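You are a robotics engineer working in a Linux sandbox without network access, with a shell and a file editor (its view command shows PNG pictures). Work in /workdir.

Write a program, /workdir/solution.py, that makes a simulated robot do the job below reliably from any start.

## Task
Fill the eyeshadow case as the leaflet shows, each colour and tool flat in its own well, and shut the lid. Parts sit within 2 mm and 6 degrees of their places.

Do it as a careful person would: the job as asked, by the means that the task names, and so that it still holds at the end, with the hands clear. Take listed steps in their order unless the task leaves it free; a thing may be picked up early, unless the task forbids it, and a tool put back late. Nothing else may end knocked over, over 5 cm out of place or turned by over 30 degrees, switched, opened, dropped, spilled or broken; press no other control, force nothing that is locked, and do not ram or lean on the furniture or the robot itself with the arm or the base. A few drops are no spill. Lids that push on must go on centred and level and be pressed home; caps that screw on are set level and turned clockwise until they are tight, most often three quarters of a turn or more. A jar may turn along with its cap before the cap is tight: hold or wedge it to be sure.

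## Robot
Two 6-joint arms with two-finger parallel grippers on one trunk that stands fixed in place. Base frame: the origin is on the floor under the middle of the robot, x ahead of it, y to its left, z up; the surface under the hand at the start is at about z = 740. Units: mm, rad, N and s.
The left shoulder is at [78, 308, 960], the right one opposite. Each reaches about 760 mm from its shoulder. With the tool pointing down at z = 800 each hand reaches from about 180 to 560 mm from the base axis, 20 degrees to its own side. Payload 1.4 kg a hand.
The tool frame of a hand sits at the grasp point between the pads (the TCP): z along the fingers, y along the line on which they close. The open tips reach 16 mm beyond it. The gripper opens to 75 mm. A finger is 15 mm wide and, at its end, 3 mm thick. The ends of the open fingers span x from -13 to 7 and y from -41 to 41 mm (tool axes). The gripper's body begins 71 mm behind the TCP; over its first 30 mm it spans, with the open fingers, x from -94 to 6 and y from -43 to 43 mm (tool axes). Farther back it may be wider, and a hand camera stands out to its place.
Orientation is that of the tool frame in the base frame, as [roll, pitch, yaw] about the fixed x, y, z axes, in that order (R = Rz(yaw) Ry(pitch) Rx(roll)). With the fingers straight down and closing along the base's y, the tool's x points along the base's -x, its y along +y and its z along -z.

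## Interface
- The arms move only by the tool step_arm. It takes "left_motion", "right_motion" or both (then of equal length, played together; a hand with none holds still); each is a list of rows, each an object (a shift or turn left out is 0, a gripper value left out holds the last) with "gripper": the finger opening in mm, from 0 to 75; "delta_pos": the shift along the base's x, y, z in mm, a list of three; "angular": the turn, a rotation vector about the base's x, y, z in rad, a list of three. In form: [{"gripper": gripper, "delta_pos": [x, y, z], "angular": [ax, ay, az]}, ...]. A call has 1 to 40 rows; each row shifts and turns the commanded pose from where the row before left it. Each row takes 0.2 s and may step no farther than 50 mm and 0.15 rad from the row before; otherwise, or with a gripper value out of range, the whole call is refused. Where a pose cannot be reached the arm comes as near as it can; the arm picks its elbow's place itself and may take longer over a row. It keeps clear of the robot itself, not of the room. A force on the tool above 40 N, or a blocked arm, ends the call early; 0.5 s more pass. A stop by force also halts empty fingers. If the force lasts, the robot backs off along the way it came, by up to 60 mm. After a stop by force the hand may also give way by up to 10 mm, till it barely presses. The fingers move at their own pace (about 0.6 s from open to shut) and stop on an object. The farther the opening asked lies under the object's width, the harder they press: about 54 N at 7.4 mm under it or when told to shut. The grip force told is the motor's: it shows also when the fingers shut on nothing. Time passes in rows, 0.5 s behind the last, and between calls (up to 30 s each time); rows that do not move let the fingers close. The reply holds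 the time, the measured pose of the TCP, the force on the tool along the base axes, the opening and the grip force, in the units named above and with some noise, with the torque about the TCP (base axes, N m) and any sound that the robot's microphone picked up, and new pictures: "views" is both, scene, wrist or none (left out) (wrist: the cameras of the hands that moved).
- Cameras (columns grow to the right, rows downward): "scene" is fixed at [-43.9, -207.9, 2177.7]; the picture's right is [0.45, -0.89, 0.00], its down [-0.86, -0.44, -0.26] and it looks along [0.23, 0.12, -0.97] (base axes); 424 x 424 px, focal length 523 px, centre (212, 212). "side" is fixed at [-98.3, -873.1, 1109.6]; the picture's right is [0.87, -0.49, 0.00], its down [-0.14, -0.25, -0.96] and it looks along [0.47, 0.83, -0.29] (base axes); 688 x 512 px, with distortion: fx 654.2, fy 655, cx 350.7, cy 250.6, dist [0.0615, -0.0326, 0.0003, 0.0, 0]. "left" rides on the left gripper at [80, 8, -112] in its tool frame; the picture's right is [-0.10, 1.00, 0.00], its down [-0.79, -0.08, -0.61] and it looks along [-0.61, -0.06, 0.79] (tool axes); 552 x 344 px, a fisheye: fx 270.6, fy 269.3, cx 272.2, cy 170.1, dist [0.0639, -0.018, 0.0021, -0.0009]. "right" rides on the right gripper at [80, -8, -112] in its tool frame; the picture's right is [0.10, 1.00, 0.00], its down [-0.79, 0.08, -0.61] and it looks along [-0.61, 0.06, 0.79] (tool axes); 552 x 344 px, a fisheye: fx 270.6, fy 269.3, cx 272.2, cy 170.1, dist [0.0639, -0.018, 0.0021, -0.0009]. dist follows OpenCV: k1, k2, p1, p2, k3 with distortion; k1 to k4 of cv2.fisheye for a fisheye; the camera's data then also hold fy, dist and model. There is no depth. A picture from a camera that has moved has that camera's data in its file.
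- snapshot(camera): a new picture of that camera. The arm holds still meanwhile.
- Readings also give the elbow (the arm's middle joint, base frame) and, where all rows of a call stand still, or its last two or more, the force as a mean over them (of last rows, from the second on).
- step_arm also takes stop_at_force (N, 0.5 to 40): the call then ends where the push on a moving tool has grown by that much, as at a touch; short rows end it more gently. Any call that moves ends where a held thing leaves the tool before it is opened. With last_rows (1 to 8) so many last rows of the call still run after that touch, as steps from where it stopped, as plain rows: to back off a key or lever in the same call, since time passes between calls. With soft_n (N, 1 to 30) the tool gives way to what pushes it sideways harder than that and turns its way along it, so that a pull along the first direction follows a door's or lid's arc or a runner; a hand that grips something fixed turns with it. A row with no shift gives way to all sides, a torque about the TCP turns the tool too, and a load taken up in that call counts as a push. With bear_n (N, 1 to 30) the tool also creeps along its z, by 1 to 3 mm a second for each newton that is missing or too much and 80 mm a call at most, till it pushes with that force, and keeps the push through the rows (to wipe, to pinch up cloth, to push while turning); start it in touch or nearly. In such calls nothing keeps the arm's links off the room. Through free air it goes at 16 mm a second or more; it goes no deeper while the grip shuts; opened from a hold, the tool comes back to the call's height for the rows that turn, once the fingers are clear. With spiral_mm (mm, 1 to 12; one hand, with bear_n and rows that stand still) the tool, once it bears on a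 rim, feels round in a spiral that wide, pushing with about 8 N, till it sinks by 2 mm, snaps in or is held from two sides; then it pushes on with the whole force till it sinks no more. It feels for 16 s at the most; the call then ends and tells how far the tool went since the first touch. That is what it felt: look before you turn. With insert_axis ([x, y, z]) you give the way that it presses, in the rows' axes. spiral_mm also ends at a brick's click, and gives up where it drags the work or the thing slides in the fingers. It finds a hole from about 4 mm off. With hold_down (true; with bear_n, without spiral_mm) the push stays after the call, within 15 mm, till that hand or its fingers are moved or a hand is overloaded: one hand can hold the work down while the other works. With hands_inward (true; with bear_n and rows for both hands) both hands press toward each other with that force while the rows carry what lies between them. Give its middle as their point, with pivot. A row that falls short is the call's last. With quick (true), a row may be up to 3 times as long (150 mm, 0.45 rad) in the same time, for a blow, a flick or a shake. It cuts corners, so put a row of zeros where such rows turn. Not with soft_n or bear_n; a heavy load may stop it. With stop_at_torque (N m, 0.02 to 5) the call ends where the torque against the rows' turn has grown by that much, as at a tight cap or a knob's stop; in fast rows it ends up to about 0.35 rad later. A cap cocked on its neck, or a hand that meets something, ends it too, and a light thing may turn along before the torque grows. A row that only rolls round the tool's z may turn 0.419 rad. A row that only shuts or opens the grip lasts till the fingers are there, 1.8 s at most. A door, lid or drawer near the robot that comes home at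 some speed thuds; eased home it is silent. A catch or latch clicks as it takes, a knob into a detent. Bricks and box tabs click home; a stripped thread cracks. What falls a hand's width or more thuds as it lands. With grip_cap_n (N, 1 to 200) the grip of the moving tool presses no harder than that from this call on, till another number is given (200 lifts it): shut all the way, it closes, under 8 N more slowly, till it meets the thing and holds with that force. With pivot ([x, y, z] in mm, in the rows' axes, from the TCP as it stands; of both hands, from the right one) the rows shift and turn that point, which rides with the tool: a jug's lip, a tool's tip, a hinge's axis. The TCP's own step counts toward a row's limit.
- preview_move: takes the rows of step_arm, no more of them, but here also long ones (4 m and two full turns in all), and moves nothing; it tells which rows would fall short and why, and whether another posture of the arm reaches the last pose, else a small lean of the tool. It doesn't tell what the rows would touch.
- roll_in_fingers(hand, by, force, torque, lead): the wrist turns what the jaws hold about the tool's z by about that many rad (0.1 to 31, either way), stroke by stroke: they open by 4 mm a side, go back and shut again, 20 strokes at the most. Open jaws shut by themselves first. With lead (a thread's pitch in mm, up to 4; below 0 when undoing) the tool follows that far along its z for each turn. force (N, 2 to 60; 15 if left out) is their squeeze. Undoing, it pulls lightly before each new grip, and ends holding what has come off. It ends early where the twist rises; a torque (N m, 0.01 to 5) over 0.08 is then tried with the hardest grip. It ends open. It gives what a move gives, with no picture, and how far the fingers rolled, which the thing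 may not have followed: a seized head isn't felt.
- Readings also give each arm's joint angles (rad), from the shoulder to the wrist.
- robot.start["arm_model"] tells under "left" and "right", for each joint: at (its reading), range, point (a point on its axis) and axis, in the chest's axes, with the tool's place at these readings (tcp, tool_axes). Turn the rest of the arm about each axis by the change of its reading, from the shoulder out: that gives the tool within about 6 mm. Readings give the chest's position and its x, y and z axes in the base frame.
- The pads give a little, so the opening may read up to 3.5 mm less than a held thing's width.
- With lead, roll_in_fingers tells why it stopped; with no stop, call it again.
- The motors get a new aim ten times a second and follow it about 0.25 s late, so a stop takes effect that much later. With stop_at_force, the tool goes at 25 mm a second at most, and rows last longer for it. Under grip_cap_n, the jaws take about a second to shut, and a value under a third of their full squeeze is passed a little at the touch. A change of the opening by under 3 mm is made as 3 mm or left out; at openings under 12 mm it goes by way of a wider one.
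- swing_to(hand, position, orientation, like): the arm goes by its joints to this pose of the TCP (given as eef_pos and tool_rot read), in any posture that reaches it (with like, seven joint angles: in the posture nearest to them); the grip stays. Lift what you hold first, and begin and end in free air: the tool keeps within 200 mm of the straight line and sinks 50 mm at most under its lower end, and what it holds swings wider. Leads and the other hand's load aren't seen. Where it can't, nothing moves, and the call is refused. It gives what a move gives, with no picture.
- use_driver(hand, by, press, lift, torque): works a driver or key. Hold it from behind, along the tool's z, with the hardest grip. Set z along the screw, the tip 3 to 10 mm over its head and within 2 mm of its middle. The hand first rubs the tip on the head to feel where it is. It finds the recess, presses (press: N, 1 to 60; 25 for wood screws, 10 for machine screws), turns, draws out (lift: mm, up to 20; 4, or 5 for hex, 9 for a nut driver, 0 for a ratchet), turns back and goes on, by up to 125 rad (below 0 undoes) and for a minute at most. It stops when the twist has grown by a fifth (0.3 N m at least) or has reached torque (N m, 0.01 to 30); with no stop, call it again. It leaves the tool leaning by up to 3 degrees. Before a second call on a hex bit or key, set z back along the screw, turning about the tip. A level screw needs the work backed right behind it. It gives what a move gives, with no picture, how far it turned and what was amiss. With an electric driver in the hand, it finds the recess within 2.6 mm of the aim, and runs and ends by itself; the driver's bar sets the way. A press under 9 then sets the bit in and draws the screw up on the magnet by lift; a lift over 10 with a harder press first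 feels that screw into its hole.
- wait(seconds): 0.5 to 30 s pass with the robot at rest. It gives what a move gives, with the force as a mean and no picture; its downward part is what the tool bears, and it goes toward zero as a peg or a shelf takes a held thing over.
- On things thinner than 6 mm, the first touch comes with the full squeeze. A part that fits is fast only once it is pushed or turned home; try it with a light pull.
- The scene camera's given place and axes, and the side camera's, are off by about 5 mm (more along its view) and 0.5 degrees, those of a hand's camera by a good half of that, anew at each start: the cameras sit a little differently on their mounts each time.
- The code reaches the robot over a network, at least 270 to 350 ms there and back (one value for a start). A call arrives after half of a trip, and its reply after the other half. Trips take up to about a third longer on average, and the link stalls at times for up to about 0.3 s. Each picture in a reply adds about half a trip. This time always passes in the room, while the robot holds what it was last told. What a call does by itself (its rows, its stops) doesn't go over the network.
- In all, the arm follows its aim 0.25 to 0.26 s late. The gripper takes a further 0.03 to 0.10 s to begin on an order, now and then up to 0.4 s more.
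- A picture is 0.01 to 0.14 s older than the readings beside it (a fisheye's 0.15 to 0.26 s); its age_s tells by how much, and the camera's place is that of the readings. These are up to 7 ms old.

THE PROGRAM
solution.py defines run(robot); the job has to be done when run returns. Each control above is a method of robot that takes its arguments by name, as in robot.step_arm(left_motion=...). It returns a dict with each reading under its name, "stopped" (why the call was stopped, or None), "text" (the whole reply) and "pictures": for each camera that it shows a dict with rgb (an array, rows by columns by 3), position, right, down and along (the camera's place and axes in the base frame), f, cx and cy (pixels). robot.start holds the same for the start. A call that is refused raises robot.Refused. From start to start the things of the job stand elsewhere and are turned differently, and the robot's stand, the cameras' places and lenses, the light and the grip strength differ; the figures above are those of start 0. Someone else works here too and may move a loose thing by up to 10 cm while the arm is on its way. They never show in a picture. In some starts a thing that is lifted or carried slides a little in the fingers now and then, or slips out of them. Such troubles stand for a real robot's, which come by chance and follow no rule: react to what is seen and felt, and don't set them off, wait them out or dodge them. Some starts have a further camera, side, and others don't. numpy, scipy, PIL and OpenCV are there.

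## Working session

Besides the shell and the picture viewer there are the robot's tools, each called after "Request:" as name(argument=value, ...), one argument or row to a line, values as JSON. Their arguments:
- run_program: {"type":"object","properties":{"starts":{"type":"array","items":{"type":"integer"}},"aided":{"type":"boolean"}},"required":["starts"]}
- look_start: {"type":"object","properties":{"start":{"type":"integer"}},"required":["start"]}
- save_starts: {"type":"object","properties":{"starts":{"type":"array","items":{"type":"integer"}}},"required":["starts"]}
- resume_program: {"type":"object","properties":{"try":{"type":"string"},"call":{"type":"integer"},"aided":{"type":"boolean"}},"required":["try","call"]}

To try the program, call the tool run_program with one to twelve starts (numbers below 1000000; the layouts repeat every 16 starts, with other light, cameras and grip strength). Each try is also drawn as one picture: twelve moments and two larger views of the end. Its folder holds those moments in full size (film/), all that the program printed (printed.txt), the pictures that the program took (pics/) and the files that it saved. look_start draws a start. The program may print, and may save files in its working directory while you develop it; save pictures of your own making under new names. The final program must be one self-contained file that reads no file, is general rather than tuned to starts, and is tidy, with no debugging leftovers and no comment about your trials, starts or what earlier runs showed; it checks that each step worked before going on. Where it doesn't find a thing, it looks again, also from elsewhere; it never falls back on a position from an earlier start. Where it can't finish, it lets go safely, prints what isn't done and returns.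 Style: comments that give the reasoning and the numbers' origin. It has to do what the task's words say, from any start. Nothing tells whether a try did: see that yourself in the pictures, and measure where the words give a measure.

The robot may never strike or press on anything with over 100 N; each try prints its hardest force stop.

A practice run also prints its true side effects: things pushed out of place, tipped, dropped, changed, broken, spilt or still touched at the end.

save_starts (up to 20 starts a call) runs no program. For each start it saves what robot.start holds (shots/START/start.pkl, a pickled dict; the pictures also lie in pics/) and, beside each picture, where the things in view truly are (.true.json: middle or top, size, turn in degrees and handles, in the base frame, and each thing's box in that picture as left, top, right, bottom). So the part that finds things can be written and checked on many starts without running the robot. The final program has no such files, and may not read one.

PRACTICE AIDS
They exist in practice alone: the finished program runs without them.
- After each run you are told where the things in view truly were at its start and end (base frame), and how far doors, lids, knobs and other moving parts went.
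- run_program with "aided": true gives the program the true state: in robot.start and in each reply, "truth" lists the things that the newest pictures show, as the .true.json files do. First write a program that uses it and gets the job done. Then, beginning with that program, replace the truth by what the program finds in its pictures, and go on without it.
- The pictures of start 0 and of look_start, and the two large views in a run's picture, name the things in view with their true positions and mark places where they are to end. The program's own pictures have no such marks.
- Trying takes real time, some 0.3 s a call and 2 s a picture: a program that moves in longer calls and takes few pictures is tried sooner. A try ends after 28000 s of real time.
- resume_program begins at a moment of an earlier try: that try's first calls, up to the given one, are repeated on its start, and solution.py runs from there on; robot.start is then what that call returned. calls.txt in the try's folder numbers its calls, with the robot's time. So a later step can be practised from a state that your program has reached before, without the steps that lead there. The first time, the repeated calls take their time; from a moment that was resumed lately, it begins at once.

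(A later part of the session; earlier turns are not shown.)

Request:
run_program(
  starts=[2,10,13,12,7],
  aided=true,
)

```text
start 2: the program ran to its end; ended at 621 s after 234 calls; force stops 0; side effects: artist case is still touched; eye yellow is still touched; picture: runs/014_start2/film.png
truly, at the start (base frame, mm): white eyeshadow pan middle [603.0, 341.0, 750.0], turned 63.0 degrees; yellow eyeshadow pan middle [759.0, 239.0, 745.0], turned 172.0 degrees; orange eyeshadow pan middle [505.0, 337.0, 752.0], turned -97.0 degrees; red eyeshadow pan middle [348.0, 259.0, 756.0], turned -107.0 degrees; pink eyeshadow pan middle [520.0, 173.0, 756.0], turned 110.0 degrees; purple eyeshadow pan middle [641.0, 157.0, 756.0], turned -179.0 degrees; green eyeshadow pan middle [324.0, 166.0, 752.0], turned 165.0 degrees; teal eyeshadow pan middle [513.0, 239.0, 756.0], turned 62.0 degrees; blue eyeshadow pan middle [439.0, 329.0, 756.0], turned -113.0 degrees; grey eyeshadow pan middle [628.0, 209.0, 756.0], turned 43.0 degrees; brown eyeshadow pan middle [406.0, 270.0, 756.0], turned -134.0 degrees; black eyeshadow pan middle [459.0, 232.0, 756.0], turned -122.0 degrees; deep pearl pan middle [482.0, -278.0, 756.0], turned 173.0 degrees; deep champagne pan middle [490.0, -331.0, 756.0], turned -11.0 degrees; deep rose pan middle [407.0, -279.0, 756.0], turned 72.0 degrees; deep bronze pan middle [321.0, -23.0, 753.0], turned -180.0 degrees
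truly, at the end (base frame, mm): white eyeshadow pan middle [603.0, 341.0, 750.0], turned 63.0 degrees; yellow eyeshadow pan middle [455.0, 52.0, 763.0], turned 141.0 degrees; orange eyeshadow pan middle [505.0, 337.0, 751.0], turned -97.0 degrees; red eyeshadow pan middle [348.0, 259.0, 756.0], turned -107.0 degrees; pink eyeshadow pan middle [520.0, 173.0, 756.0], turned 110.0 degrees; purple eyeshadow pan middle [641.0, 157.0, 756.0], turned -179.0 degrees; green eyeshadow pan middle [323.0, 166.0, 752.0], turned 165.0 degrees; teal eyeshadow pan middle [513.0, 239.0, 756.0], turned 62.0 degrees; blue eyeshadow pan middle [439.0, 329.0, 756.0], turned -113.0 degrees; grey eyeshadow pan middle [628.0, 209.0, 756.0], turned 43.0 degrees; brown eyeshadow pan middle [406.0, 270.0, 756.0], turned -134.0 degrees; black eyeshadow pan middle [459.0, 232.0, 756.0], turned -122.0 degrees; deep pearl pan middle [482.0, -278.0, 756.0], turned 173.0 degrees; deep champagne pan middle [490.0, -331.0, 756.0], turned -11.0 degrees; deep rose pan middle [407.0, -279.0, 756.0], turned 72.0 degrees; deep bronze pan middle [321.0, -23.0, 753.0], turned 180.0 degrees
cap

start 10: the program ran to its end; ended at 621 s after 246 calls; force stops 0; side effects: none; picture: runs/014_start10/film.png
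truly, at the start (base frame, mm): white eyeshadow pan middle [374.0, 237.0, 751.0], turned 88.0 degrees; yellow eyeshadow pan middle [691.0, 83.0, 756.0], turned -31.0 degrees; orange eyeshadow pan middle [370.0, 61.0, 753.0], turned -93.0 degrees; red eyeshadow pan middle [533.0, 239.0, 751.0], turned 92.0 degrees; pink eyeshadow pan middle [370.0, 189.0, 754.0], turned -90.0 degrees; purple eyeshadow pan middle [746.0, 201.0, 745.0], turned -125.0 degrees; green eyeshadow pan middle [510.0, 124.0, 756.0], turned -103.0 degrees; teal eyeshadow pan middle [562.0, 95.0, 756.0], turned 41.0 degrees; blue eyeshadow pan middle [460.0, 114.0, 756.0], turned 95.0 degrees; grey eyeshadow pan middle [620.0, 95.0, 756.0], turned -91.0 degrees; brown eyeshadow pan middle [453.0, 241.0, 750.0], turned 104.0 degrees; black eyeshadow pan middle [353.0, 111.0, 744.0], turned 82.0 degrees; deep pearl pan middle [464.0, -513.0, 744.0], turned 0.0 degrees; deep champagne pan middle [580.0, -432.0, 756.0], turned 168.0 degrees; deep rose pan middle [389.0, -381.0, 756.0], turned -101.0 degrees; deep bronze pan middle [517.0, -329.0, 756.0], turned 16.0 degrees
truly, at the end (base frame, mm): white eyeshadow pan middle [374.0, 237.0, 751.0], turned 89.0 degrees; yellow eyeshadow pan middle [691.0, 83.0, 756.0], turned -31.0 degrees; orange eyeshadow pan middle [370.0, 61.0, 753.0], turned -93.0 degrees; red eyeshadow pan middle [533.0, 239.0, 751.0], turned 92.0 degrees; pink eyeshadow pan middle [370.0, 189.0, 754.0], turned -90.0 degrees; purple eyeshadow pan middle [746.0, 201.0, 745.0], turned -125.0 degrees; green eyeshadow pan middle [510.0, 124.0, 756.0], turned -103.0 degrees; teal eyeshadow pan middle [562.0, 95.0, 756.0], turned 41.0 degrees; blue eyeshadow pan middle [460.0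, 114.0, 756.0], turned 95.0 degrees; grey eyeshadow pan middle [620.0, 95.0, 756.0], turned -91.0 degrees; brown eyeshadow pan middle [453.0, 241.0, 750.0], turned 105.0 degrees; black eyeshadow pan middle [432.0, 182.0, 756.0], turned 141.0 degrees; deep pearl pan middle [464.0, -513.0, 744.0], turned 0.0 degrees; deep champagne pan middle [580.0, -432.0, 756.0], turned 168.0 degrees; deep rose pan middle [389.0, -381.0, 756.0], turned -102.0 degrees; deep bronze pan middle [517.0, -329.0, 756.0], turned 16.0 degrees
cap

start 13: the program ran to its end; ended at 620 s after 235 calls; force stops 0; side effects: none; picture: runs/014_start13/film.png
truly, at the start (base frame, mm): white eyeshadow pan middle [459.0, 24.0, 756.0], turned -85.0 degrees; yellow eyeshadow pan middle [627.0, 141.0, 756.0], turned -108.0 degrees; orange eyeshadow pan middle [346.0, 148.0, 756.0], turned -131.0 degrees; red eyeshadow pan middle [493.0, 151.0, 756.0], turned 13.0 degrees; pink eyeshadow pan middle [402.0, 85.0, 756.0], turned -147.0 degrees; purple eyeshadow pan middle [621.0, 27.0, 756.0], turned 82.0 degrees; green eyeshadow pan middle [518.0, 76.0, 756.0], turned 112.0 degrees; teal eyeshadow pan middle [402.0, 155.0, 756.0], turned -52.0 degrees; blue eyeshadow pan middle [549.0, 188.0, 751.0], turned -178.0 degrees; grey eyeshadow pan middle [722.0, 95.0, 745.0], turned 52.0 degrees; brown eyeshadow pan middle [407.0, 38.0, 756.0], turned -89.0 degrees; black eyeshadow pan middle [347.0, 65.0, 756.0], turned -102.0 degrees; deep pearl pan middle [427.0, -441.0, 756.0], turned -161.0 degrees; deep champagne pan middle [389.0, -504.0, 755.0], turned 168.0 degrees; deep rose pan middle [331.0, -437.0, 756.0], turned 2.0 degrees; deep bronze pan middle [469.0,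 -339.0, 756.0], turned -135.0 degrees
truly, at the end (base frame, mm): white eyeshadow pan middle [459.0, 24.0, 756.0], turned -85.0 degrees; yellow eyeshadow pan middle [627.0, 141.0, 756.0], turned -108.0 degrees; orange eyeshadow pan middle [346.0, 148.0, 756.0], turned -130.0 degrees; red eyeshadow pan middle [493.0, 151.0, 756.0], turned 13.0 degrees; pink eyeshadow pan middle [402.0, 85.0, 756.0], turned -147.0 degrees; purple eyeshadow pan middle [621.0, 27.0, 756.0], turned 83.0 degrees; green eyeshadow pan middle [518.0, 76.0, 756.0], turned 112.0 degrees; teal eyeshadow pan middle [402.0, 155.0, 756.0], turned -51.0 degrees; blue eyeshadow pan middle [549.0, 189.0, 751.0], turned -178.0 degrees; grey eyeshadow pan middle [409.0, -180.0, 760.0], turned 121.0 degrees; brown eyeshadow pan middle [407.0, 38.0, 756.0], turned -89.0 degrees; black eyeshadow pan middle [347.0, 65.0, 756.0], turned -102.0 degrees; deep pearl pan middle [427.0, -441.0, 756.0], turned -161.0 degrees; deep champagne pan middle [389.0, -504.0, 754.0], turned 169.0 degrees; deep rose pan middle [331.0, -437.0, 756.0], turned 2.0 degrees; deep bronze pan middle [469.0, -339.0, 756.0], turned -135.0 degrees
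cap

start 12: the program ran to its end; ended at 624 s after 246 calls; force stops 0; side effects: artist case is still touched; picture: runs/014_start12/film.png
truly, at the start (base frame, mm): white eyeshadow pan middle [402.0, 188.0, 756.0], turned 113.0 degrees; yellow eyeshadow pan middle [528.0, 218.0, 756.0], turned 9.0 degrees; orange eyeshadow pan middle [452.0, 185.0, 756.0], turned 34.0 degrees; red eyeshadow pan middle [355.0, 250.0, 756.0], turned 63.0 degrees; pink eyeshadow pan middle [351.0, 193.0, 756.0], turned -135.0 degrees; purple eyeshadow pan middle [537.0, 124.0, 756.0], turned 137.0 degrees; green eyeshadow pan middle [473.0, 124.0, 756.0], turned 26.0 degrees; teal eyeshadow pan middle [283.0, 198.0, 756.0], turned -172.0 degrees; blue eyeshadow pan middle [450.0, 290.0, 751.0], turned -129.0 degrees; grey eyeshadow pan middle [594.0, 193.0, 756.0], turned 14.0 degrees; brown eyeshadow pan middle [304.0, 114.0, 756.0], turned -86.0 degrees; black eyeshadow pan middle [365.0, 110.0, 756.0], turned -100.0 degrees; deep pearl pan middle [480.0, -393.0, 756.0], turned 4.0 degrees; deep champagne pan middle [438.0, -254.0, 756.0], turned -105.0 degrees; deep rose pan middle [319.0, -403.0, 756.0], turned -115.0 degrees; deep bronze pan middle [385.0, -407.0, 754.0], turned 76.0 degrees
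truly, at the end (base frame, mm): white eyeshadow pan middle [402.0, 188.0, 756.0], turned 113.0 degrees; yellow eyeshadow pan middle [528.0, 218.0, 756.0], turned 9.0 degrees; orange eyeshadow pan middle [452.0, 185.0, 756.0], turned 34.0 degrees; red eyeshadow pan middle [401.0, -81.0, 760.0], turned 29.0 degrees; pink eyeshadow pan middle [351.0, 193.0, 756.0], turned -135.0 degrees; purple eyeshadow pan middle [537.0, 124.0, 756.0], turned 137.0 degrees; green eyeshadow pan middle [358.0, 46.0, 760.0], turned -17.0 degrees; blue eyeshadow pan middle [450.0, 290.0, 751.0], turned -129.0 degrees; grey eyeshadow pan middle [594.0, 193.0, 756.0], turned 14.0 degrees; brown eyeshadow pan middle [304.0, 114.0, 756.0], turned -86.0 degrees; black eyeshadow pan middle [365.0, 110.0, 756.0], turned -100.0 degrees; deep pearl pan middle [480.0, -393.0, 756.0], turned 4.0 degrees; deep champagne pan middle [446.0, -27.0, 763.0], turned -89.0 degrees; deep rose pan middle [444.0, -91.0, 760.0], turned 90.0 degrees; deep bronze pan middle [385.0, -408.0, 754.0], turned 77.0 degrees; sponge wand middle [323.0, 25.0, 761.0], turned -90.0 degrees
cap

start 7: the program ran to its end; ended at 621 s after 249 calls; force stops 0; side effects: none; picture: runs/014_start7/film.png
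truly, at the start (base frame, mm): white eyeshadow pan middle [296.0, 100.0, 756.0], turned -65.0 degrees; yellow eyeshadow pan middle [525.0, 125.0, 756.0], turned -137.0 degrees; orange eyeshadow pan middle [272.0, 52.0, 751.0], turned -68.0 degrees; red eyeshadow pan middle [398.0, 77.0, 756.0], turned 138.0 degrees; pink eyeshadow pan middle [274.0, -2.0, 752.0], turned 105.0 degrees; purple eyeshadow pan middle [537.0, 200.0, 756.0], turned -144.0 degrees; green eyeshadow pan middle [473.0, 74.0, 756.0], turned 26.0 degrees; teal eyeshadow pan middle [275.0, 162.0, 753.0], turned 127.0 degrees; blue eyeshadow pan middle [473.0, 190.0, 756.0], turned -48.0 degrees; grey eyeshadow pan middle [593.0, 119.0, 756.0], turned 29.0 degrees; brown eyeshadow pan middle [294.0, 237.0, 752.0], turned 153.0 degrees; black eyeshadow pan middle [370.0, 225.0, 756.0], turned -150.0 degrees; deep pearl pan middle [340.0, -340.0, 756.0], turned -80.0 degrees; deep champagne pan middle [322.0, -416.0, 756.0], turned -105.0 degrees; deep rose pan middle [274.0, -97.0, 754.0], turned 104.0 degrees; deep bronze pan middle [401.0, -290.0, 756.0], turned -56.0 degrees
truly, at the end (base frame, mm): white eyeshadow pan middle [296.0, 100.0, 756.0], turned -65.0 degrees; yellow eyeshadow pan middle [525.0, 125.0, 756.0], turned -137.0 degrees; orange eyeshadow pan middle [271.0, 52.0, 751.0], turned -67.0 degrees; red eyeshadow pan middle [402.0, -130.0, 760.0], turned 144.0 degrees; pink eyeshadow pan middle [273.0, -2.0, 752.0], turned 106.0 degrees; purple eyeshadow pan middle [537.0, 200.0, 756.0], turned -144.0 degrees; green eyeshadow pan middle [359.0, -4.0, 760.0], turned 11.0 degrees; teal eyeshadow pan middle [275.0, 162.0, 753.0], turned 132.0 degrees; blue eyeshadow pan middle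 [473.0, 190.0, 756.0], turned -48.0 degrees; grey eyeshadow pan middle [593.0, 119.0, 756.0], turned 29.0 degrees; brown eyeshadow pan middle [294.0, 237.0, 751.0], turned 153.0 degrees; black eyeshadow pan middle [370.0, 225.0, 756.0], turned -150.0 degrees; deep pearl pan middle [340.0, -340.0, 756.0], turned -80.0 degrees; deep champagne pan middle [322.0, -416.0, 756.0], turned -105.0 degrees; deep rose pan middle [445.0, -141.0, 760.0], turned 90.0 degrees; deep bronze pan middle [401.0, -290.0, 756.0], turned -56.0 degrees
cap
```

```bash
cd /workdir/runs; grep -v -E ' (note|settle|trim)|^[0-9]+ [0-9]+   settle' 014_start7/log.txt | cut -c1-170
```

```text
0 0 layout 7
3 6 station [ 394.  -102.   759.6] 0.00 ([244. -64.   0.] 0.01) 0.95
22 53 calibrated left 0.43 [-18.96  -3.79   1.21   0.44   1.65   0.22   6.15   2.12 -10.69  -0.15  -0.8   -0.71  -3.67   0.84   1.23  -0.06  -0.02  -0.1 ]
48 124 calibrated right 0.33 [-12.62 -14.67  -1.16  -0.77  -0.25   2.37   0.89   3.59  -3.43  -0.57  -0.34  -0.27  -1.6    0.22   4.22   0.07   0.25  -0.03]
57 152 found applicator [ 132.37 -236.47    5.82] [ 0. -0.  1.] -2.30 True 1.06
57 152 plan applicator 1.92 (right (-1 12) 1.28) True
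59 160 sight [ 131.67 -236.47    5.76] [-1.13  1.18  0.  ] [ 0.25 -0.    0.39] 1.00 0.03
60 164 touch [ 0.75  0.08 -1.41]
61 165 sight [ 130.54 -235.3     5.77] [0.12 0.88 0.01] [ 0.6   0.01 -0.63] 0.93 0.02
61 165 round it [-0.81 -0.64 -0.01]
62 167 closed 8.10 32.70
63 168 held [-1.47  0.29  6.16] [-0.19  0.   -0.98] moved [-0.3   0.83  0.01] [1.3  0.01 0.09] grow 0.04 1.00
66 176 held [-1.46  0.2   5.99] [-0.19 -0.   -0.98] moved [-0.2  -0.02  0.17] [-0.37 -0.02 -0.21] grow 0.20 1.00
66 176 entry applicator 0.63 3.30 [-0.  1. -0.] 8.00
67 180    off [-6.14  0.92  0.78] [-0.55 -0.21  0.1 ] tips 1.08
68 182    off [-4.81  1.11  1.36] [-0.14 -0.13  0.09] tips 1.62
69 185    off [ 4.21 -1.92  1.65] [ 1.97 -0.41  0.15] tips 1.62
70 189    off [-3.71  1.36  0.59] [0.09 0.05 0.03] tips 0.82
71 192    off [-2.81  1.04  1.2 ] [0.27 0.15 0.  ] tips 1.39
72 194    off [-0.4  -0.35  1.54] [ 0.67  0.01 -0.02] tips 1.70
75 200 sits? applicator 1 rise 0.95 off 4.10 [ 0.26 -4.09  0.41] [ 0.01 -0.75] 0.60 1.00
78 206 sits? applicator 2 rise 0.66 off 5.09 [ 0.33 -5.34  1.38] [ 0.03 -2.01] 0.45 1.00
78 206 NOT SEATED applicator
82 216 found applicator [-64.43  79.92   8.67] [-0.    0.01  1.  ] 0.00 True 1.14
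82 216 plan applicator 0.57 (right (-1 0) 0.06) True
84 221 sight [-64.43  79.92   8.67] [-0.24 -0.58 -0.  ] [-0.29  0.    0.44] 1.00 0.41
85 225 touch [-0.87 -0.08  1.  ]
86 226 sight [-64.66  79.34   8.67] [ 0.06 -0.61 -0.  ] [-0.29 -0.01 -0.63] 0.86 0.07
86 226 round it [0.54 0.95 0.1 ]
87 228 closed 8.10 29.40
88 230 held [-0.39  0.31  8.85] [ 0.01  0.   -1.  ] moved [-0.32  1.68  0.01] [ 0.38  0.   -0.12] grow 0.07 1.00
91 235 held [-0.35  0.23  9.14] [-0. -0. -1.] moved [-0.23 -0.07 -0.29] [-0.94 -0.   -0.1 ] grow 0.07 1.00
91 235 entry applicator 0.51 3.30 [-0.  1. -0.] 6.00
92 239    off [-3.07 -1.06  1.31] [-0.31 -0.29 -0.11] tips 3.48
93 243    off [-0.3  -0.48  1.18] [ 0.35 -0.   -0.14] tips 3.42
96 248 sits? applicator 1 rise 1.37 off 0.91 [0.15 0.9  0.7 ] [ 0.   -1.08] 0.54 1.00
98 253 sits? applicator 2 rise 1.07 off 0.74 [-0.19  0.52  1.08] [ 0.02 -1.62] 0.21 1.00
98 253 DONE applicator
102 264 found rose [-119.17   10.43   -2.84] [-0.47 -0.    0.89] -19.60 False 1.70
102 264 plan rose 8.81 (right (0 -30) 1.25) False
105 270 sight [-119.17   10.43   -2.84] [ 0.32 -0.22  0.12] [-0.23  0.08  0.17] 0.80 -0.08
106 273 round it [0.79 1.2  0.85]
107 276 closed 48.10 50.50
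108 277 held [ 0.21  0.24 11.51] [ 0.5   0.04 -0.87] moved [-0.54  0.12  0.01] [-2.33 -0.23 -0.58] grow 0.13 0.79
110 281 put down [  23.   -294.      9.73] [-0.81  0.3   0.51] 1.56
117 298 found rose [  36.98 -296.63    1.71] [0. 0. 1.] -7.60 True 2.28
117 298 plan rose 1.30 (right (0 14) 0.16) True
119 302 sight [  36.98 -296.63    1.71] [-0.97 -0.7  -0.  ] [-0.2   0.01  0.01] 0.75 -0.12
120 306 touch [-1.76  1.8  -1.6 ]
121 307 sight [  36.01 -297.33    1.71] [0.61 0.39 0.  ] [-0.06  0.02 -0.19] 0.71 -0.12
121 307 round it [-2.69  0.65 -0.  ]
122 311 touch [ 3.69 -0.15  0.13]
123 312 sight [  36.62 -296.94    1.71] [-0.37  0.28 -0.  ] [-0.14  0.03  0.4 ] 0.84 -0.20
123 312 round it [4.74 0.77 0.19]
124 316 touch [-0.38  1.03 -0.29]
125 317 sight [  36.25 -296.67    1.7 ] [0.42 0.1  0.  ] [-0.22  0.1  -0.38] 0.73 -0.08
125 317 round it [-1.03  0.66 -0.  ]
126 319 closed 48.10 45.40
127 320 held [1.22 0.01 8.63] [-0.23  0.01 -0.97] moved [ 0.51 -0.14  0.  ] [-0.43 -0.33  0.08] grow -0.17 0.74
130 327 held [1.31 0.01 8.95] [-0.23  0.   -0.97] moved [-0.06 -0.   -0.33] [-0.08 -0.28 -0.03] grow -0.17 0.91
130 327 entry rose 0.74 3.30 [0.71 0.71 0.  ] 9.85
131 331    off [-5.05  2.55 -0.67] [0.11 0.34 0.15] tips -0.27
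132 334    off [-4.76  1.49 -0.96] [-0.08  0.06  0.14] tips -0.67
133 337    off [-1.23  0.21 -1.05] [ 0.3  -0.76  0.09] tips -0.64
134 340    off [ 1.74 -0.2  -0.87] [ 0.69 -1.19 -0.17] tips -0.31
137 345 sits? rose 1 rise 5.00 off 2.18 [ 0.02 -2.18  2.58] [2.21 4.58] 1.03 0.86
137 345 NOT SEATED rose
144 362 found rose [ 55.11 -34.13   7.89] [0.01 0.11 0.99] -3.80 False 3.01
144 362 plan rose 2.27 (right (1 7) 1.45) True
146 368 sight [ 55.11 -34.13   7.89] [0.73 0.19 0.06] [ 0.45 -0.13 -0.09] 0.93 0.79
147 372 touch [-1.13 -0.81 -1.75]
148 373 sight [ 55.85 -33.95   7.95] [0.14 0.66 0.1 ] [0.77 0.22 0.09] 0.89 0.87
148 373 round it [-1.11  1.39 -0.18]
149 376 closed 27.00 45.30
150 377 held [1.32 0.15 9.09] [-0.09 -0.   -1.  ] moved [-0.13  1.49  0.02] [0.82 0.03 0.16] grow 0.89 0.89
153 382 held [ 1.49 -0.06  8.78] [-0.1   0.01 -0.99] moved [ 0.03 -0.17  0.32] [-0.5  -0.29 -0.07] grow 0.97 0.89
153 382 entry rose 0.80 3.30 [-0.71  0.71  0.  ] 8.09
154 386    off [-3.77  2.63 -2.75] [-0.32  0.05 -0.23] tips -2.31
155 389    off [-3.63  3.15 -2.52] [-0.43  0.24 -0.18] tips -2.02
156 392    off [-3.83  1.07 -0.89] [-0.21  0.12  0.07] tips -0.44
157 395    off [ 2.61 -0.85 -2.51] [1.7  1.22 0.28] tips -1.90
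158 398    off [-2.43  1.44 -2.52] [ 0.04  0.24 -0.1 ] tips -2.05
159 401    off [-0.    0.73 -2.61] [0.59 0.54 0.05] tips -2.10
162 407 sits? rose 1 rise 0.31 off 1.16 [ 0.25 -1.13  0.17] [ 0.08 -0.32] 0.80 0.95
162 407 DONE rose
166 419 found red [  6.87 189.48   1.38] [0. 0. 1.] -7.60 True 3.70
166 419 plan red 1.61 (left (0 7) 0.04) True
168 424 sight [  6.87 189.48   1.38] [-0.02  0.2  -0.  ] [ 0.02  0.12 -0.  ] 1.00 -0.53
169 428 touch [ 2.64 -2.73 -2.42]
170 429 sight [  6.85 189.68   1.37] [ 0.82 -2.83  0.  ] [ 0.16  0.18 -0.  ] 1.00 -0.21
170 429 round it [ 1.44  1.11 -0.  ]
171 431 closed 25.50 39.70
172 432 held [ 3.94 -0.15  7.86] [-0.12  0.01 -0.99] moved [ 0.17 -0.29  0.  ] [-0.57  0.42  0.  ] grow -0.17 1.00
175 439 held [3.9  0.06 7.58] [-0.15 -0.03 -0.99] moved [0.   0.08 0.27] [ 2.3  -0.31  0.38] grow 0.06 0.93
175 439 entry red 1.26 2.67 [-0.61  0.8  -0.  ] 13.00
176 443    off [-3.24  1.11 -0.2 ] [ 0.44 -0.17  0.01] tips -0.09
177 446    off [-0.32 -0.44 -0.31] [1.   0.26 0.16] tips -0.21
180 451 sits? red 1 rise 3.28 off 1.18 [ 1.06 -0.51  1.53] [-6.96  0.  ] -0.25 1.00
182 456 sits? red 2 rise 3.74 off 0.96 [ 0.89 -0.32  1.71] [-8.37  0.08] -0.37 1.00
182 456 NOT SEATED red
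190 480 found red [ 11.1  -21.78   6.2 ] [-0.13  0.01  0.99] -3.80 False 3.21
190 480 plan red 2.85 (right (0 -10) 1.88) True
192 487 sight [ 11.1  -21.78   6.2 ] [1.53 0.81 0.03] [0.03 0.16 0.  ] 1.00 -0.18
193 491 touch [-0.41  0.07 -0.37]
194 492 sight [ 12.63 -20.97   6.23] [0.92 0.68 0.05] [0.51 0.09 0.07] 1.00 -0.11
194 492 round it [-1.34 -0.54 -0.05]
195 494 closed 25.50 40.50
196 495 held [-3.87  0.18 10.83] [ 0.18 -0.02 -0.98] moved [0.47 0.17 0.  ] [ 0.98 -0.59  0.13] grow -0.07 1.00
199 502 held [-3.81  0.14 10.83] [ 0.19 -0.01 -0.98] moved [-0.11  0.1   0.  ] [0.8  0.04 0.16] grow -0.10 1.00
199 502 entry red 0.94 3.30 [-0.89 -0.45 -0.  ] 13.00
200 505    off [-3.6  -0.01 -3.02] [-0.29  0.09 -0.24] tips -0.32
201 508    off [-0.51  0.07 -3.15] [-0.75  1.01 -0.15] tips -0.27
204 513 sits? red 1 rise 0.31 off 0.88 [0.82 0.3  0.15] [0.62 0.25] -0.32 1.00
204 513 DONE red
207 523 found green [ 80.36 187.16   1.38] [0. 0. 1.] -7.60 True 1.68
207 523 plan green 1.07 (left (0 14) 0.16) True
209 528 sight [ 80.36 187.16   1.38] [ 0.29 -0.93 -0.  ] [ 0.08  0.36 -0.  ] 0.98 -0.61
210 532 touch [-1.64  1.3  -3.88]
211 533 sight [ 80.66 186.23   1.37] [ 2.45 -1.75  0.  ] [ 0.07  0.18 -0.  ] 0.85 -0.28
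211 533 round it [-5.06  0.66 -0.  ]
212 536 touch [ 0.16 -0.06 -0.2 ]
213 538 sight [ 83.11 184.48   1.38] [ 0.54  0.22 -0.  ] [ 0.02  0.26 -0.  ] 0.98 -0.26
213 538 round it [-0.19 -0.42  0.  ]
214 540 closed 25.50 38.30
215 541 held [ 1.9  -0.33  8.78] [-0.24  0.01 -0.97] moved [ 0.86 -0.85  0.01] [-0.36  0.85 -0.  ] grow -0.06 0.88
218 548 held [ 1.98 -0.09  8.69] [-0.24  0.01 -0.97] moved [-0.12 -0.    0.1 ] [-0.64  0.2   0.13] grow -0.03 0.74
218 548 entry green 0.91 3.30 [ 0.69 -0.73  0.  ] 13.00
219 551    off [-4.6  -0.71 -0.3 ] [-0.09  0.22  0.19] tips 0.73
220 554    off [-0.65  0.01 -0.24] [-0.49 -0.33  0.23] tips 0.70
223 559 sits? green 1 rise 5.57 off 0.92 [0.45 0.81 2.59] [  4.45 -11.03] 1.10 1.00
223 559 NOT SEATED green
232 580 found green [-30.92 110.89  11.3 ] [ 0.09 -0.2   0.98] 0.00 False 1.81
232 580 plan green 1.05 (left (0 7) 0.08) True
234 585 sight [-30.92 110.89  11.3 ] [-1.65 -2.1   0.05] [ 0.29 -0.35 -0.1 ] 1.00 0.79
235 589 touch [-1.15  1.86 -0.02]
236 590 sight [-32.57 108.8   11.35] [-1.09 -0.65 -0.01] [-0.22  0.31  0.08] 1.00 0.62
236 590 round it [-1.3   2.11 -0.01]
237 592 closed 25.50 40.30
238 593 held [-7.16  0.    8.64] [-0.07 -0.06 -1.  ] moved [ 0.67 -0.37  0.01] [ 1.81 -3.96 -0.97] grow 0.91 0.93
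241 599 held [-7.04  0.09  9.2 ] [-0.07 -0.06 -1.  ] moved [-0.16  0.14 -0.54] [ 2.9  -1.72 -0.73] grow -0.06 0.89
241 599 entry green 1.07 3.30 [ 0.9  -0.44  0.  ] 13.00
242 603    off [-3.97 -0.74  1.97] [-0.02 -0.14 -0.08] tips 3.26
243 606    off [ 0.57 -0.18  1.25] [-0.17 -1.05 -0.11] tips 2.56
246 611 sits? green 1 rise 0.44 off 0.62 [0.62 0.06 0.33] [-0.6   0.71] 1.05 1.00
246 611 DONE green
249 620 found champagne [ -69.77 -305.57    1.29] [-0. -0.  1.] -7.60 True 3.18
249 620 plan champagne 1.19 (right (3 7) 0.31) True
249 620 CAP
249 620 END cpu 46.85
```

```bash
cd /workdir/runs; for s in 12 13 2; do echo == $s; grep -E 'entry|  off|sits|NOT|DONE|FAIL|LOST|shove|STOP|TEXT|Trace|found|plan' 014_start$s/log.txt | cut -c1-140; done
```

```text
== 12
57 156 found applicator [ 132.47 -236.9     6.36] [ 0. -0.  1.] -2.30 True 1.00
57 156 plan applicator 1.82 (right (-1 12) 1.06) True
66 179 entry applicator 0.62 3.30 [-0.  1. -0.] 8.00
67 183    off [-5.76  0.52  0.05] [-0.07  0.09 -0.14] tips 0.45
68 186    off [-4.32  1.08  0.11] [ 0.22  0.35 -0.06] tips 0.44
69 188    off [-3.3   1.1   0.32] [0.39 0.45 0.13] tips 0.62
70 192    off [-7.16  1.91 -0.14] [-0.46  0.33 -0.19] tips 0.27
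71 194    off [-5.8   2.08  0.  ] [-0.27  0.59 -0.18] tips 0.36
72 197    off [-0.65  0.46  0.38] [ 0.93  0.44 -0.19] tips 0.61
75 202 sits? applicator 1 rise 0.05 off 4.26 [ 0.18 -4.25 -0.05] [-0.    0.04] 0.62 0.98
78 208 sits? applicator no outline
80 213 sits? applicator 2 rise 2.47 off 5.21 [ 0.45 -4.12  1.66] [-0.    3.12] 0.28 0.88
80 213 NOT SEATED applicator
86 229 found applicator [-66.28  78.47   9.53] [-0.    0.04  1.  ] 0.00 False 0.87
86 229 plan applicator 0.56 (right (-1 0) 0.06) True
95 248 entry applicator 0.51 3.30 [-0.  1. -0.] 6.00
96 252    off [-4.4  -0.36  0.96] [ 0.13 -0.24 -0.26] tips 2.33
97 254    off [-1.94  0.62  0.73] [ 0.84  0.14 -0.39] tips 2.09
98 257    off [ 2.68 -0.46 -0.05] [ 1.92  0.11 -0.43] tips 1.28
99 261    off [-5.51 -0.22  0.82] [-0.18 -0.28 -0.28] tips 2.19
100 264    off [-0.28 -0.34  0.41] [ 1.11  0.01 -0.35] tips 1.78
103 268 sits? applicator 1 rise 0.04 off 0.25 [-0.25 -0.05  0.05] [-0.   -0.03] 0.53 1.00
106 275 sits? applicator 2 rise 0.88 off 0.77 [-0.16 -1.06  1.05] [ 0.02 -1.56] 0.26 1.00
106 275 DONE applicator
112 294 found rose [ -72.   -345.05    0.6 ] [ 0.01 -0.43  0.9 ] -19.60 False 1.18
112 294 plan rose 6.81 (right (3 15) 0.42) False
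131 339 found rose [ -68.97 -272.43    1.19] [ 0. -0.  1.] -7.60 True 2.15
131 339 plan rose 0.91 (right (1 7) 0.04) True
140 360 entry rose 0.87 2.55 [-0.71  0.71  0.  ] 9.32
141 364    off [-4.36 -0.71  0.1 ] [ 0.23 -0.12  0.15] tips 0.09
142 367    off [ 0.64  0.18 -0.36] [1.23 1.23 0.3 ] tips -0.06
145 372 sits? rose 1 rise 0.56 off 0.81 [ 0.3  -0.75  0.29] [ 0.14 -0.58] 0.74 0.93
145 372 DONE rose
149 383 found red [-37.17 312.45   1.37] [ 0. -0.  1.] -7.60 True 1.19
149 383 plan red 1.61 (left (0 7) 0.04) True
158 402 entry red 1.62 2.62 [-0.65  0.76 -0.  ] 16.00
159 406    off [-4.01  1.27  0.38] [-0.1   0.11 -0.18] tips 0.34
160 409    off [-1.85  0.27 -0.24] [ 0.4   0.3  -0.09] tips -0.21
161 412    off [ 0.66  0.06 -0.66] [ 0.87  0.62 -0.1 ] tips -0.59
164 417 sits? red 1 rise 3.88 off 0.86 [ 0.8  -0.31  1.77] [-7.13 -4.12] -0.27 1.00
166 422 sits? red 2 rise 3.80 off 0.82 [ 0.72 -0.4   1.7 ] [-6.98 -3.24] 0.80 1.00
166 422 NOT SEATED red
174 445 found red [  8.92 -21.56   7.  ] [-0.13 -0.06  0.99] -3.80 False 1.15
174 445 plan red 1.76 (right (0 -10) 0.79) True
183 465 entry red 0.96 3.30 [-0.98 -0.21 -0.  ] 13.00
184 468    off [-3.95 -0.06 -2.09] [ 0.19 -0.   -0.21] tips 0.64
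185 471    off [ 1.38  0.89 -1.81] [-0.19  1.15 -0.17] tips 1.13
188 476 sits? red 1 rise 0.24 off 0.96 [ 0.95 -0.08  0.13] [0.51 0.04] -0.24 1.00
188 476 DONE red
194 490 found green [ 82.55 184.87   0.89] [ 0.01 -0.    1.  ] -7.60 True 1.46
194 490 plan green 1.10 (left (0 -10) 0.16) True
203 512 entry green 0.93 3.24 [-0.93  0.38 -0.  ] 13.00
204 515    off [-3.17  0.53 -0.15] [-0.13  0.4   0.09] tips -0.02
205 518    off [ 2.02 -0.6   0.01] [0.55 1.42 0.02] tips 0.31
208 523 sits? green 1 rise 0.51 off 0.76 [0.76 0.05 0.25] [ 1.08 -0.02] -0.26 1.00
208 523 DONE green
211 533 found champagne [  48.63 -194.36    1.44] [0. 0. 1.] -7.60 True 1.83
211 533 plan champagne 1.17 (right (1 7) 0.23) True
220 552 entry champagne 0.84 3.30 [-0.71  0.71  0.  ] 9.32
221 556    off [-4.6  -0.01 -0.6 ] [ 0.25 -0.   -0.06] tips -0.54
222 559    off [-0.91  0.09 -1.14] [1.   0.85 0.08] tips -0.88
223 562    off [ 1.13 -1.24 -1.08] [1.52 1.12 0.18] tips -0.78
226 567 sits? champagne 1 rise 3.88 off 1.22 [1.2  0.22 1.86] [-7.76 -0.29] 0.97 0.98
229 573 sits? champagne 2 rise 4.70 off 1.46 [0.98 0.75 2.26] [-11.32  -0.03] 0.36 0.77
229 573 NOT SEATED champagne
243 614 found champagne [55.46 33.32  7.97] [-0.17 -0.01  0.98] -3.80 False 2.09
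243 614 plan champagne 1.45 (left (2 0) 0.61) True
== 13
63 165 found grey [280.93 255.82 -10.57] [-0. -0.  1.] -19.60 True 2.49
63 165 plan grey inf None False
63 165 shove 4.93 [280.93 255.82 -10.57] [294.93 252.54  -7.54] [249.98 266.3   -7.54] [ 0.75 -0.23 -0.62] [-0.59  0.18 -0.79] 2.84
66 183 shoved [-1.54 -3.54 -3.96] [ 0.13 -2.28 -3.24]
81 230 found grey [240.74 270.15 -10.59] [ 0. -0.  1.] -19.60 True 3.68
81 230 plan grey 7.43 (left (0 43) 3.91) True
94 262 found grey [232.29 272.69 -10.83] [-0. -0.  1.] -19.60 True 2.34
94 262 plan grey 8.51 (left (0 43) 3.05) True
99 273 NOT HELD 21.10
110 305 found grey [250.06 269.79 -10.54] [ 0. -0.  1.] -19.60 True 2.79
110 305 plan grey 9.01 (left (0 50) 6.75) True
124 339 found grey [240.82 272.25 -10.63] [-0. -0.  1.] -19.60 True 2.94
124 339 plan grey 9.86 (left (0 43) 4.39) True
137 373 found grey [249.49 269.77 -10.6 ] [ 0. -0.  1.] -19.60 True 2.95
137 373 plan grey 10.73 (left (0 50) 6.53) True
146 397 entry grey 2.27 3.29 [ 0.6 -0.8  0. ] 16.00
147 400    off [-2.61  3.78  5.88] [-0.31 -0.62  0.27] tips 5.80
148 403    off [-3.11  0.01  2.36] [-0.24 -0.31 -0.16] tips 2.33
149 406    off [-1.22 -0.02  2.79] [-0.48 -0.47 -0.15] tips 2.77
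150 409    off [-0.58 -0.03  2.79] [-0.48 -0.47 -0.14] tips 2.78
153 414 sits? grey 1 rise 2.49 off 1.10 [ 0.7  -0.84  1.41] [ 3.31 -4.18] 0.93 1.00
156 420 sits? grey 2 rise 2.52 off 0.28 [ 0.94 -0.39  1.39] [ 3.06 -4.32] 0.90 0.96
158 425 sits? grey 3 rise 2.54 off 0.52 [ 0.77 -0.1   1.33] [ 3.58 -4.52] 0.93 1.00
158 425 NOT SEATED grey
167 452 found grey [-31.52 -22.45   6.5 ] [ 0.06 -0.09  0.99] -3.80 False 1.46
167 452 sits? grey 1 rise 3.07 off 0.84 [ 0.83 -0.12  1.6 ] [ 2.99 -5.79] 1.11 1.00
169 456 sits? grey 2 rise 3.07 off 1.04 [ 1.01 -0.6   1.4 ] [ 2.79 -5.1 ] 1.04 0.98
169 456 plan grey 1.46 (right (0 7) 0.52) True
180 482 entry grey 0.99 3.30 [0.95 0.31 0.  ] 13.00
181 486    off [-2.47  1.44  1.69] [-0.38 -0.33  0.25] tips 3.95
182 489    off [-0.27  0.07  1.24] [-0.27 -0.76  0.15] tips 3.52
185 494 sits? grey 1 rise 4.12 off 0.60 [ 0.41 -0.44  1.94] [ 8.75 -0.11] 0.92 1.00
185 494 NOT SEATED grey
196 521 found grey [-34.58 -24.11  10.22] [0.15 0.02 0.99] 0.00 False 1.80
196 521 plan grey 1.27 (right (0 21) 0.13) True
205 540 entry grey 2.03 2.42 [0.95 0.31 0.  ] 16.00
206 543    off [-4.21  0.91  1.34] [-0.15  0.03  0.01] tips 1.38
207 546    off [-0.4  -0.25  1.59] [-0.01 -0.53 -0.14] tips 1.58
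210 551 sits? grey 1 rise 0.81 off 0.38 [0.12 0.36 0.51] [-0.01 -1.72] 1.01 1.00
210 551 DONE grey
215 566 found applicator [ 131.46 -237.55    7.59] [-0.  0.  1.] -2.30 True 0.88
215 566 plan applicator 1.93 (right (-1 12) 1.24) True
224 589 entry applicator 0.76 2.76 [-0.  1. -0.] 8.00
225 593    off [-5.61  0.71  2.44] [-0.21  0.04 -0.09] tips 2.46
226 596    off [-4.27  0.83  2.72] [ 0.11  0.15 -0.05] tips 2.69
227 598    off [1.17 0.59 2.69] [1.55 0.41 0.05] tips 2.50
230 603 sits? applicator 1 rise 1.33 off 0.96 [-0.17  0.95  0.71] [ 0.   -1.05] 0.64 1.00
232 608 sits? applicator 2 rise 1.10 off 0.56 [-0.5  -0.11  1.28] [ 0.02 -2.02] 0.38 1.00
232 608 DONE applicator
== 2
154 399 found yellow [322.27 248.71 -10.61] [-0. -0.  1.] -19.60 True 2.58
154 399 plan yellow inf None False
154 399 shove 0.05 [322.27 248.71 -10.61] [337.24 248.29  -6.81] [265.55 254.97  -6.81] [ 0.74 -0.07 -0.67] [-0.67  0.06 -0.74] 4.48
158 420 shoved [ 2.96 -2.99  0.92] [-0.27 -1.7  -2.82]
162 429 found yellow [318.32 248.83 -10.64] [0. 0. 1.] -19.60 True 2.60
162 429 plan yellow inf None False
162 429 shove 0.25 [318.32 248.83 -10.64] [330.85 237.8   -6.4 ] [267.18 271.42  -6.4 ] [ 0.78 -0.07 -0.62] [-0.57  0.3  -0.76] 14.36
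165 446 shoved [ 1.61 -3.25  0.59] [ 4.09 -0.66  3.76]
172 468 found yellow [269.35 278.21 -12.03] [ 0. -0.  1.] -19.60 True 2.02
172 468 plan yellow 3.27 (left (0 43) 1.59) True
186 500 found yellow [271.26 277.51 -10.61] [-0. -0.  1.] -19.60 True 2.55
186 500 plan yellow 4.99 (left (0 43) 3.25) True
200 533 found yellow [269.23 277.3  -10.64] [ 0.01 -0.    1.  ] -19.60 True 2.58
200 533 plan yellow 4.95 (left (0 43) 3.22) True
214 565 found yellow [271.91 277.51 -10.62] [-0. -0.  1.] -19.60 True 2.46
214 565 plan yellow 5.38 (left (0 43) 1.64) True
223 588 entry yellow 1.68 3.22 [ 0.83 -0.55  0.  ] 13.00
224 591    off [-8.46  1.07  1.61] [0.76 1.16 0.44] tips 1.59
225 594    off [-8.    0.39  1.79] [0.57 1.22 0.34] tips 1.71
226 597    off [-7.29  0.4   2.  ] [0.6  1.27 0.34] tips 1.93
227 600    off [-7.77  0.52  1.58] [0.64 1.04 0.27] tips 1.55
228 603    off [-7.39  0.21  1.64] [0.53 0.98 0.1 ] tips 1.60
229 606    off [-6.89  0.22  1.92] [0.47 0.89 0.1 ] tips 1.88
230 609    off [-7.4   0.21  1.67] [0.59 1.07 0.1 ] tips 1.63
231 612    off [-6.88  0.13  1.87] [0.57 1.09 0.09] tips 1.82
232 614    off [-6.26  0.02  1.89] [0.57 1.15 0.07] tips 1.82
233 618    off [-6.77  0.6   1.66] [0.57 0.95 0.39] tips 1.63
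234 620    off [-6.36  0.25  1.82] [0.42 0.91 0.33] tips 1.76
```

```bash
cd /workdir/runs; grep -h -E 'touch|calibrated' 014_start{2,10,12,13}/log.txt | cut -c1-150 | awk '/calibrated/{print ""; print; next}{printf "%s ", $NF}'; echo; sed -n '/^81 230/,/^99 273/p' 014_start13/log.txt | cut -c1-200 | head -40; echo; sed -n '/^172 468/,/^186 500/p' 014_start2/log.txt | cut -c1-200 | head -30
```

```text
22 50 calibrated left 0.36 [-10.42  10.99  -0.01   2.07   0.25   2.16   3.23   1.17   0.39  -1.01  -0.73  -0.52   2.13  -3.08  -1.51  -0.16  -0.22  -0

48 122 calibrated right 0.31 [ 0.44 16.83 -0.05  1.73 -0.28  1.65 -2.61 -2.41  2.56 -0.54 -0.56 -0.4   1.18 -1.03 -2.16 -0.14 -0.29 -0.08]
-1.82] ] ] 0.15] -1.79] -0.15] 0.25] -0.08] -0.95] -1.01] -0.39] -0.01] -2.66] 
22 53 calibrated left 0.23 [  6.52 -11.52   0.07  -2.2    0.65  -1.34  -6.37  -1.56   7.93   0.    -0.62  -0.14   0.6    0.02   3.69  -0.4   -0.23   0

48 123 calibrated right 0.25 [-10.2    2.98  -1.53  -0.51  -0.28   2.41  -2.83  -2.43  -1.02  -0.63  -0.49  -0.33   3.02  -1.11  -1.02  -0.28   0.    
-3.45] -3.55] -2.97] -3.92] -4.35] -0.47] ] 0.06] 
22 51 calibrated left 0.37 [-35.09   2.16   0.98  -0.79   1.09   0.24   6.77   2.04   2.83   0.05  -0.47  -0.48  -0.72   0.24  -4.26  -0.44  -0.09  -0

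48 126 calibrated right 0.32 [-7.67 -1.9   0.24 -1.38 -0.28  0.27 -4.2   1.92 -2.57 -0.33 -0.29 -0.16 -1.49 -0.18  3.09  0.04 -0.23  0.45]
-0.19] 0.61] -0.91] -2.45] 0.27] -2.67] -0.79] -0.32] 
22 52 calibrated left 0.38 [ 10.45 -12.39   0.99  -1.66   1.19  -0.32  -3.34   0.18   4.04  -0.53  -0.91  -0.35   0.93  -0.27   1.53   0.01  -0.06   0

48 120 calibrated right 0.33 [ 7.49 -9.58 -1.97 -0.62 -0.59  1.5  -4.08  0.57 -2.49 -0.23 -0.57 -0.34 -0.43  1.75  3.42  0.41  0.22 -0.16]
0.09] -0.79] -0.19] 0.89] -1.71] 0.32] -0.33] -1.28] -1.82] -1.84] -1.76] 0.96] -1.21] -2.82] ] ] 1.27] 0.55] 
81 230 note ((purple 181 191 1 0 1.2) (yellow 186 304 1 0 1.6) (grey 241 270 -11 0 3.7))
81 230 found grey [240.74 270.15 -10.59] [ 0. -0.  1.] -19.60 True 3.68
81 230 plan grey 7.43 (left (0 43) 3.91) True
83 237 sight [240.74 270.15 -10.59] [-10.85   2.99  -0.02] [ 0.14 -0.03 -0.  ] 0.81 -1.11
84 241   settle [ 2.93 -3.98  0.09] [-6.67 -7.03  8.75  9.36 -1.57  2.17] [  3.  21.  -5. -11.   9.  10.] [ 0.  1. -0. -1.  0.  0.]
84 241 touch [ 1.65 -4.66  0.09]
85 242 round it [ 2.83 -3.98 -0.1 ]
86 246   settle [ 3.64 -3.97 -0.79] [ -6.04 -13.56  18.55   5.88  -0.71  -3.58] [  5.  14.   5. -14.  10.   4.] [ 0.  1. -0. -1.  0.  0.]
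86 246 touch [ 2.33 -4.86 -0.79]
87 247 round it [ 3.64 -3.98  0.  ]
88 250   settle [ 3.72 -3.87 -0.19] [-6.04 -7.53  5.88 17.72 -1.31 -3.58] [ 3. 20. -8. -3.  7.  6.] [ 0.  1. -0. -1.  0.  0.]
88 250 touch [ 2.44 -4.79 -0.19]
89 252 round it [ 3.66 -3.85 -0.  ]
90 255   settle [ 4.1  -3.32  0.89] [ -6.04 -10.64  18.24   5.67  -4.14  -1.63] [  2.  17.   5. -15.   4.   9.] [ 0.  1. -0. -1.  0.  0.]
90 255 touch [ 2.96 -4.37  0.89]
91 256 round it [ 4.   -3.32 -0.1 ]
94 262 note ((yellow 179 305 1 0 2.7) (purple 174 197 1 0 2.3) (grey 232 273 -11 0 2.3))
94 262 found grey [232.29 272.69 -10.83] [-0. -0.  1.] -19.60 True 2.34
94 262 plan grey 8.51 (left (0 43) 3.05) True
96 266 sight [232.29 272.69 -10.83] [-4.41 -1.93 -0.01] [ 0.26 -0.16 -0.  ] 0.92 -0.96
97 270   settle [ 2.53 -0.54 -1.71] [-0.21 -7.47  2.36 16.33  0.53 -4.46] [  4.  21. -12.  -1.   8.   3.] [ 0.  1. -0. -1.  0.  0.]
97 270 touch [ 2.26 -1.27 -1.71]
98 271 round it [ 2.2 -1.3 -0. ]
99 273 closed 21.10 0.00

172 468 note ((yellow 267 280 -11 0 2.0))
172 468 found yellow [269.35 278.21 -12.03] [ 0. -0.  1.] -19.60 True 2.02
172 468 plan yellow 3.27 (left (0 43) 1.59) True
175 475   settle [ 3.38 -0.8  -1.82] [ -1.16 -15.19  18.97   3.93   0.81   1.79] [  4.  15.   2. -17.  11.   9.] [ 0.  1. -0. -1.  0.  0.]
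175 475 touch [ 3.33 -0.98 -1.82]
176 476 round it [ 3.38 -0.8   0.  ]
177 480   settle [ 2.97 -0.92 -0.7 ] [ -1.28 -10.73  14.63   3.83   0.1   -1.75] [  4.  19.  -3. -17.  11.   6.] [ 0.  1. -0. -1.  0.  0.]
177 480 touch [ 2.91 -1.08 -0.7 ]
178 480 round it [ 2.96 -0.92 -0.03]
179 484   settle [ 3.03 -0.87 -0.2 ] [ -1.28 -10.02  15.33   2.42  -0.2   -1.75] [  5.  20.  -1. -19.  10.   6.] [ 0.  1. -0. -1.  0.  0.]
179 484 touch [ 2.98 -1.03 -0.2 ]
180 485 round it [ 3.03 -0.87 -0.1 ]
181 489   settle [ 3.78 -1.79  0.15] [ -1.28 -10.89  16.96   4.58   5.66  -0.43] [  7.  19.   0. -17.  19.  10.] [ 0.  1. -0. -1.  0.  0.]
181 489 touch [ 3.68 -1.99  0.15]
182 490 round it [ 3.78 -1.79 -0.1 ]
186 500 note ((yellow 271 278 -11 0 2.6) (white 166 354 -5 31 1.8))
```

```bash
cd /workdir/runs; grep -v -E 'settle|trim' 014_start10/log.txt | sed -n '14,70p' | sed -E 's/\(([a-z]+) (-?[0-9]+) (-?[0-9]+) (-?[0-9]+) ([0-9]+) ([0-9.]+)\)/\1:\2,\3/g' | cut -c1-170
```

```text
48 123 note (champagne:88,-321 blue:-31,224 bronze:26,-220 grey:-33,-65 metal:-138,222 metal:-68,-11 grey:-33,-25 grey:129,204 applicator:125,-234 brush:169,-234 pencil:8
48 123 note (metal:-139,225)
48 123 note (champagne:-245,-112 metal:-160,-140 pearl:86,-70 pearl:-319,90 champagne:-210,-127)
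48 123 note (champagne:89,-321 grey:-35,-107 grey:-35,-69 bronze:27,-220 grey:-33,-26 grey:8,-66 metal:95,-122 grey:5,-30)
50 134 note (applicator:131,-237 brush:177,-236)
52 139 note (pearl:-28,-403 champagne:86,-323 grey:-39,-74 rose:-102,-272 bronze:9,-232)
54 144 note (pearl:-28,-403 rose:-102,-272 champagne:87,-321 bronze:25,-220 metal:-138,221 applicator:128,-236 brush:164,-234 pencil:79,-235)
58 156 note (teal:69,208 green:18,237 grey:126,209)
60 161 note (blue:-30,228 teal:71,210 green:19,238 white:-137,225 grey:127,212)
62 166 note (green:19,238 teal:70,209 grey:124,211)
64 170 note (green:18,237 blue:-32,227 brown:-39,356 grey:122,211)
66 175 note (teal:70,206)
68 180 note (blue:-31,225 green:19,235 teal:70,206 rose:-102,-268 grey:121,206)
70 186 note (grey:123,215)
72 190 note (green:17,240 red:40,356 grey:123,214 champagne:294,430 grey:109,231)
74 194 note (blue:-33,230 red:38,355 brown:-40,358 grey:122,213)
76 198 note (blue:-34,227 white:-121,350 brown:-41,355 pink:-127,301 metal:-140,223)
78 203 note (blue:-33,223 pink:-126,298 white:-139,220)
80 207 note (blue:-35,225 pink:-126,299 metal:-139,221)
80 207 found metal [-138.21  220.78  -11.66] [ 0. -0.  1.] -19.60 True 2.53
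80 207 plan metal 13.72 (left (0 38) 1.21) False
82 211 sight [-138.21  220.78  -11.66] [-2.19  2.07 -0.01] [-0.1   0.37 -0.  ] 0.81 -0.47
83 215 touch [ 1.2  -0.37 -3.45]
84 216 round it [ 1.22  0.67 -0.01]
85 218 closed 25.50 31.30
86 220 not felt False
88 224 put down [-61.   294.     4.49] [-0.24  0.07  0.97] 6.52
93 235 note (pink:-126,301 white:-120,350)
96 241 note (green:16,237 red:39,353 metal:-58,292 brown:-40,355)
98 247 note (blue:-32,226 white:-118,352 green:12,236 metal:-61,287 metal:-116,342)
100 252 note (blue:-35,226 white:-119,349 metal:-58,290)
100 252 found metal [-57.86 290.01   1.01] [ 0. -0.  1.] -7.60 True 2.32
100 252 plan metal 19.38 (left (0 38) 1.22) False
102 257 sight [-57.86 290.01   1.01] [-2.62  2.84 -0.01] [-0.01  0.24 -0.  ] 0.92 -0.89
103 261 touch [ 0.79 -2.36 -3.55]
104 262 round it [ 1.59 -2.01 -0.  ]
105 264 closed 25.50 31.30
106 266 not felt False
108 270 put down [-61.   294.     4.43] [-0.23  0.07  0.97] 6.17
113 281 note (white:-120,350 pink:-126,301)
115 286 note (green:16,236 red:40,353 brown:-40,355 champagne:-168,11 champagne:296,439 metal:-56,292)
117 291 note (blue:-32,226 green:18,236 white:-118,351 metal:-117,341 metal:-54,289 metal:22,335)
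119 297 note (blue:-32,225 green:17,235 brown:-39,353 white:-54,290)
122 302 note (blue:-33,228 red:41,353 brown:-41,355 metal:-54,292)
122 302 found metal [-52.87 290.84  -0.34] [ 0. -0.  1.] -7.60 True 2.74
122 302 plan metal 25.55 (left (0 38) 1.30) False
124 306 gone None
124 306 note (brown:-42,357 red:34,356 grey:-47,252 applicator:11,365)
126 311 note (blue:-33,227 green:17,237 brown:-39,355 metal:-56,292 champagne:188,231 grey:124,209)
128 318 note (green:18,237 blue:-32,227)
130 324 note (green:17,237 blue:-32,227 brown:-39,355 champagne:-169,44 metal:-56,292)
132 330 note (green:18,238 blue:-31,228)
134 336 note (blue:-32,227 green:17,237 brown:-39,355 champagne:-171,43 metal:-55,292 champagne:189,229)
136 344 note (blue:-32,228 green:18,237)
138 349 note (blue:-32,227 green:17,236 brown:-39,355 champagne:-171,42 metal:-55,291 grey:124,209 champagne:188,227)
140 356 note (green:18,237 blue:-31,227)
143 363 note (blue:-32,227 green:17,237 brown:-40,355 grey:124,209 metal:-56,292 champagne:196,232)
```

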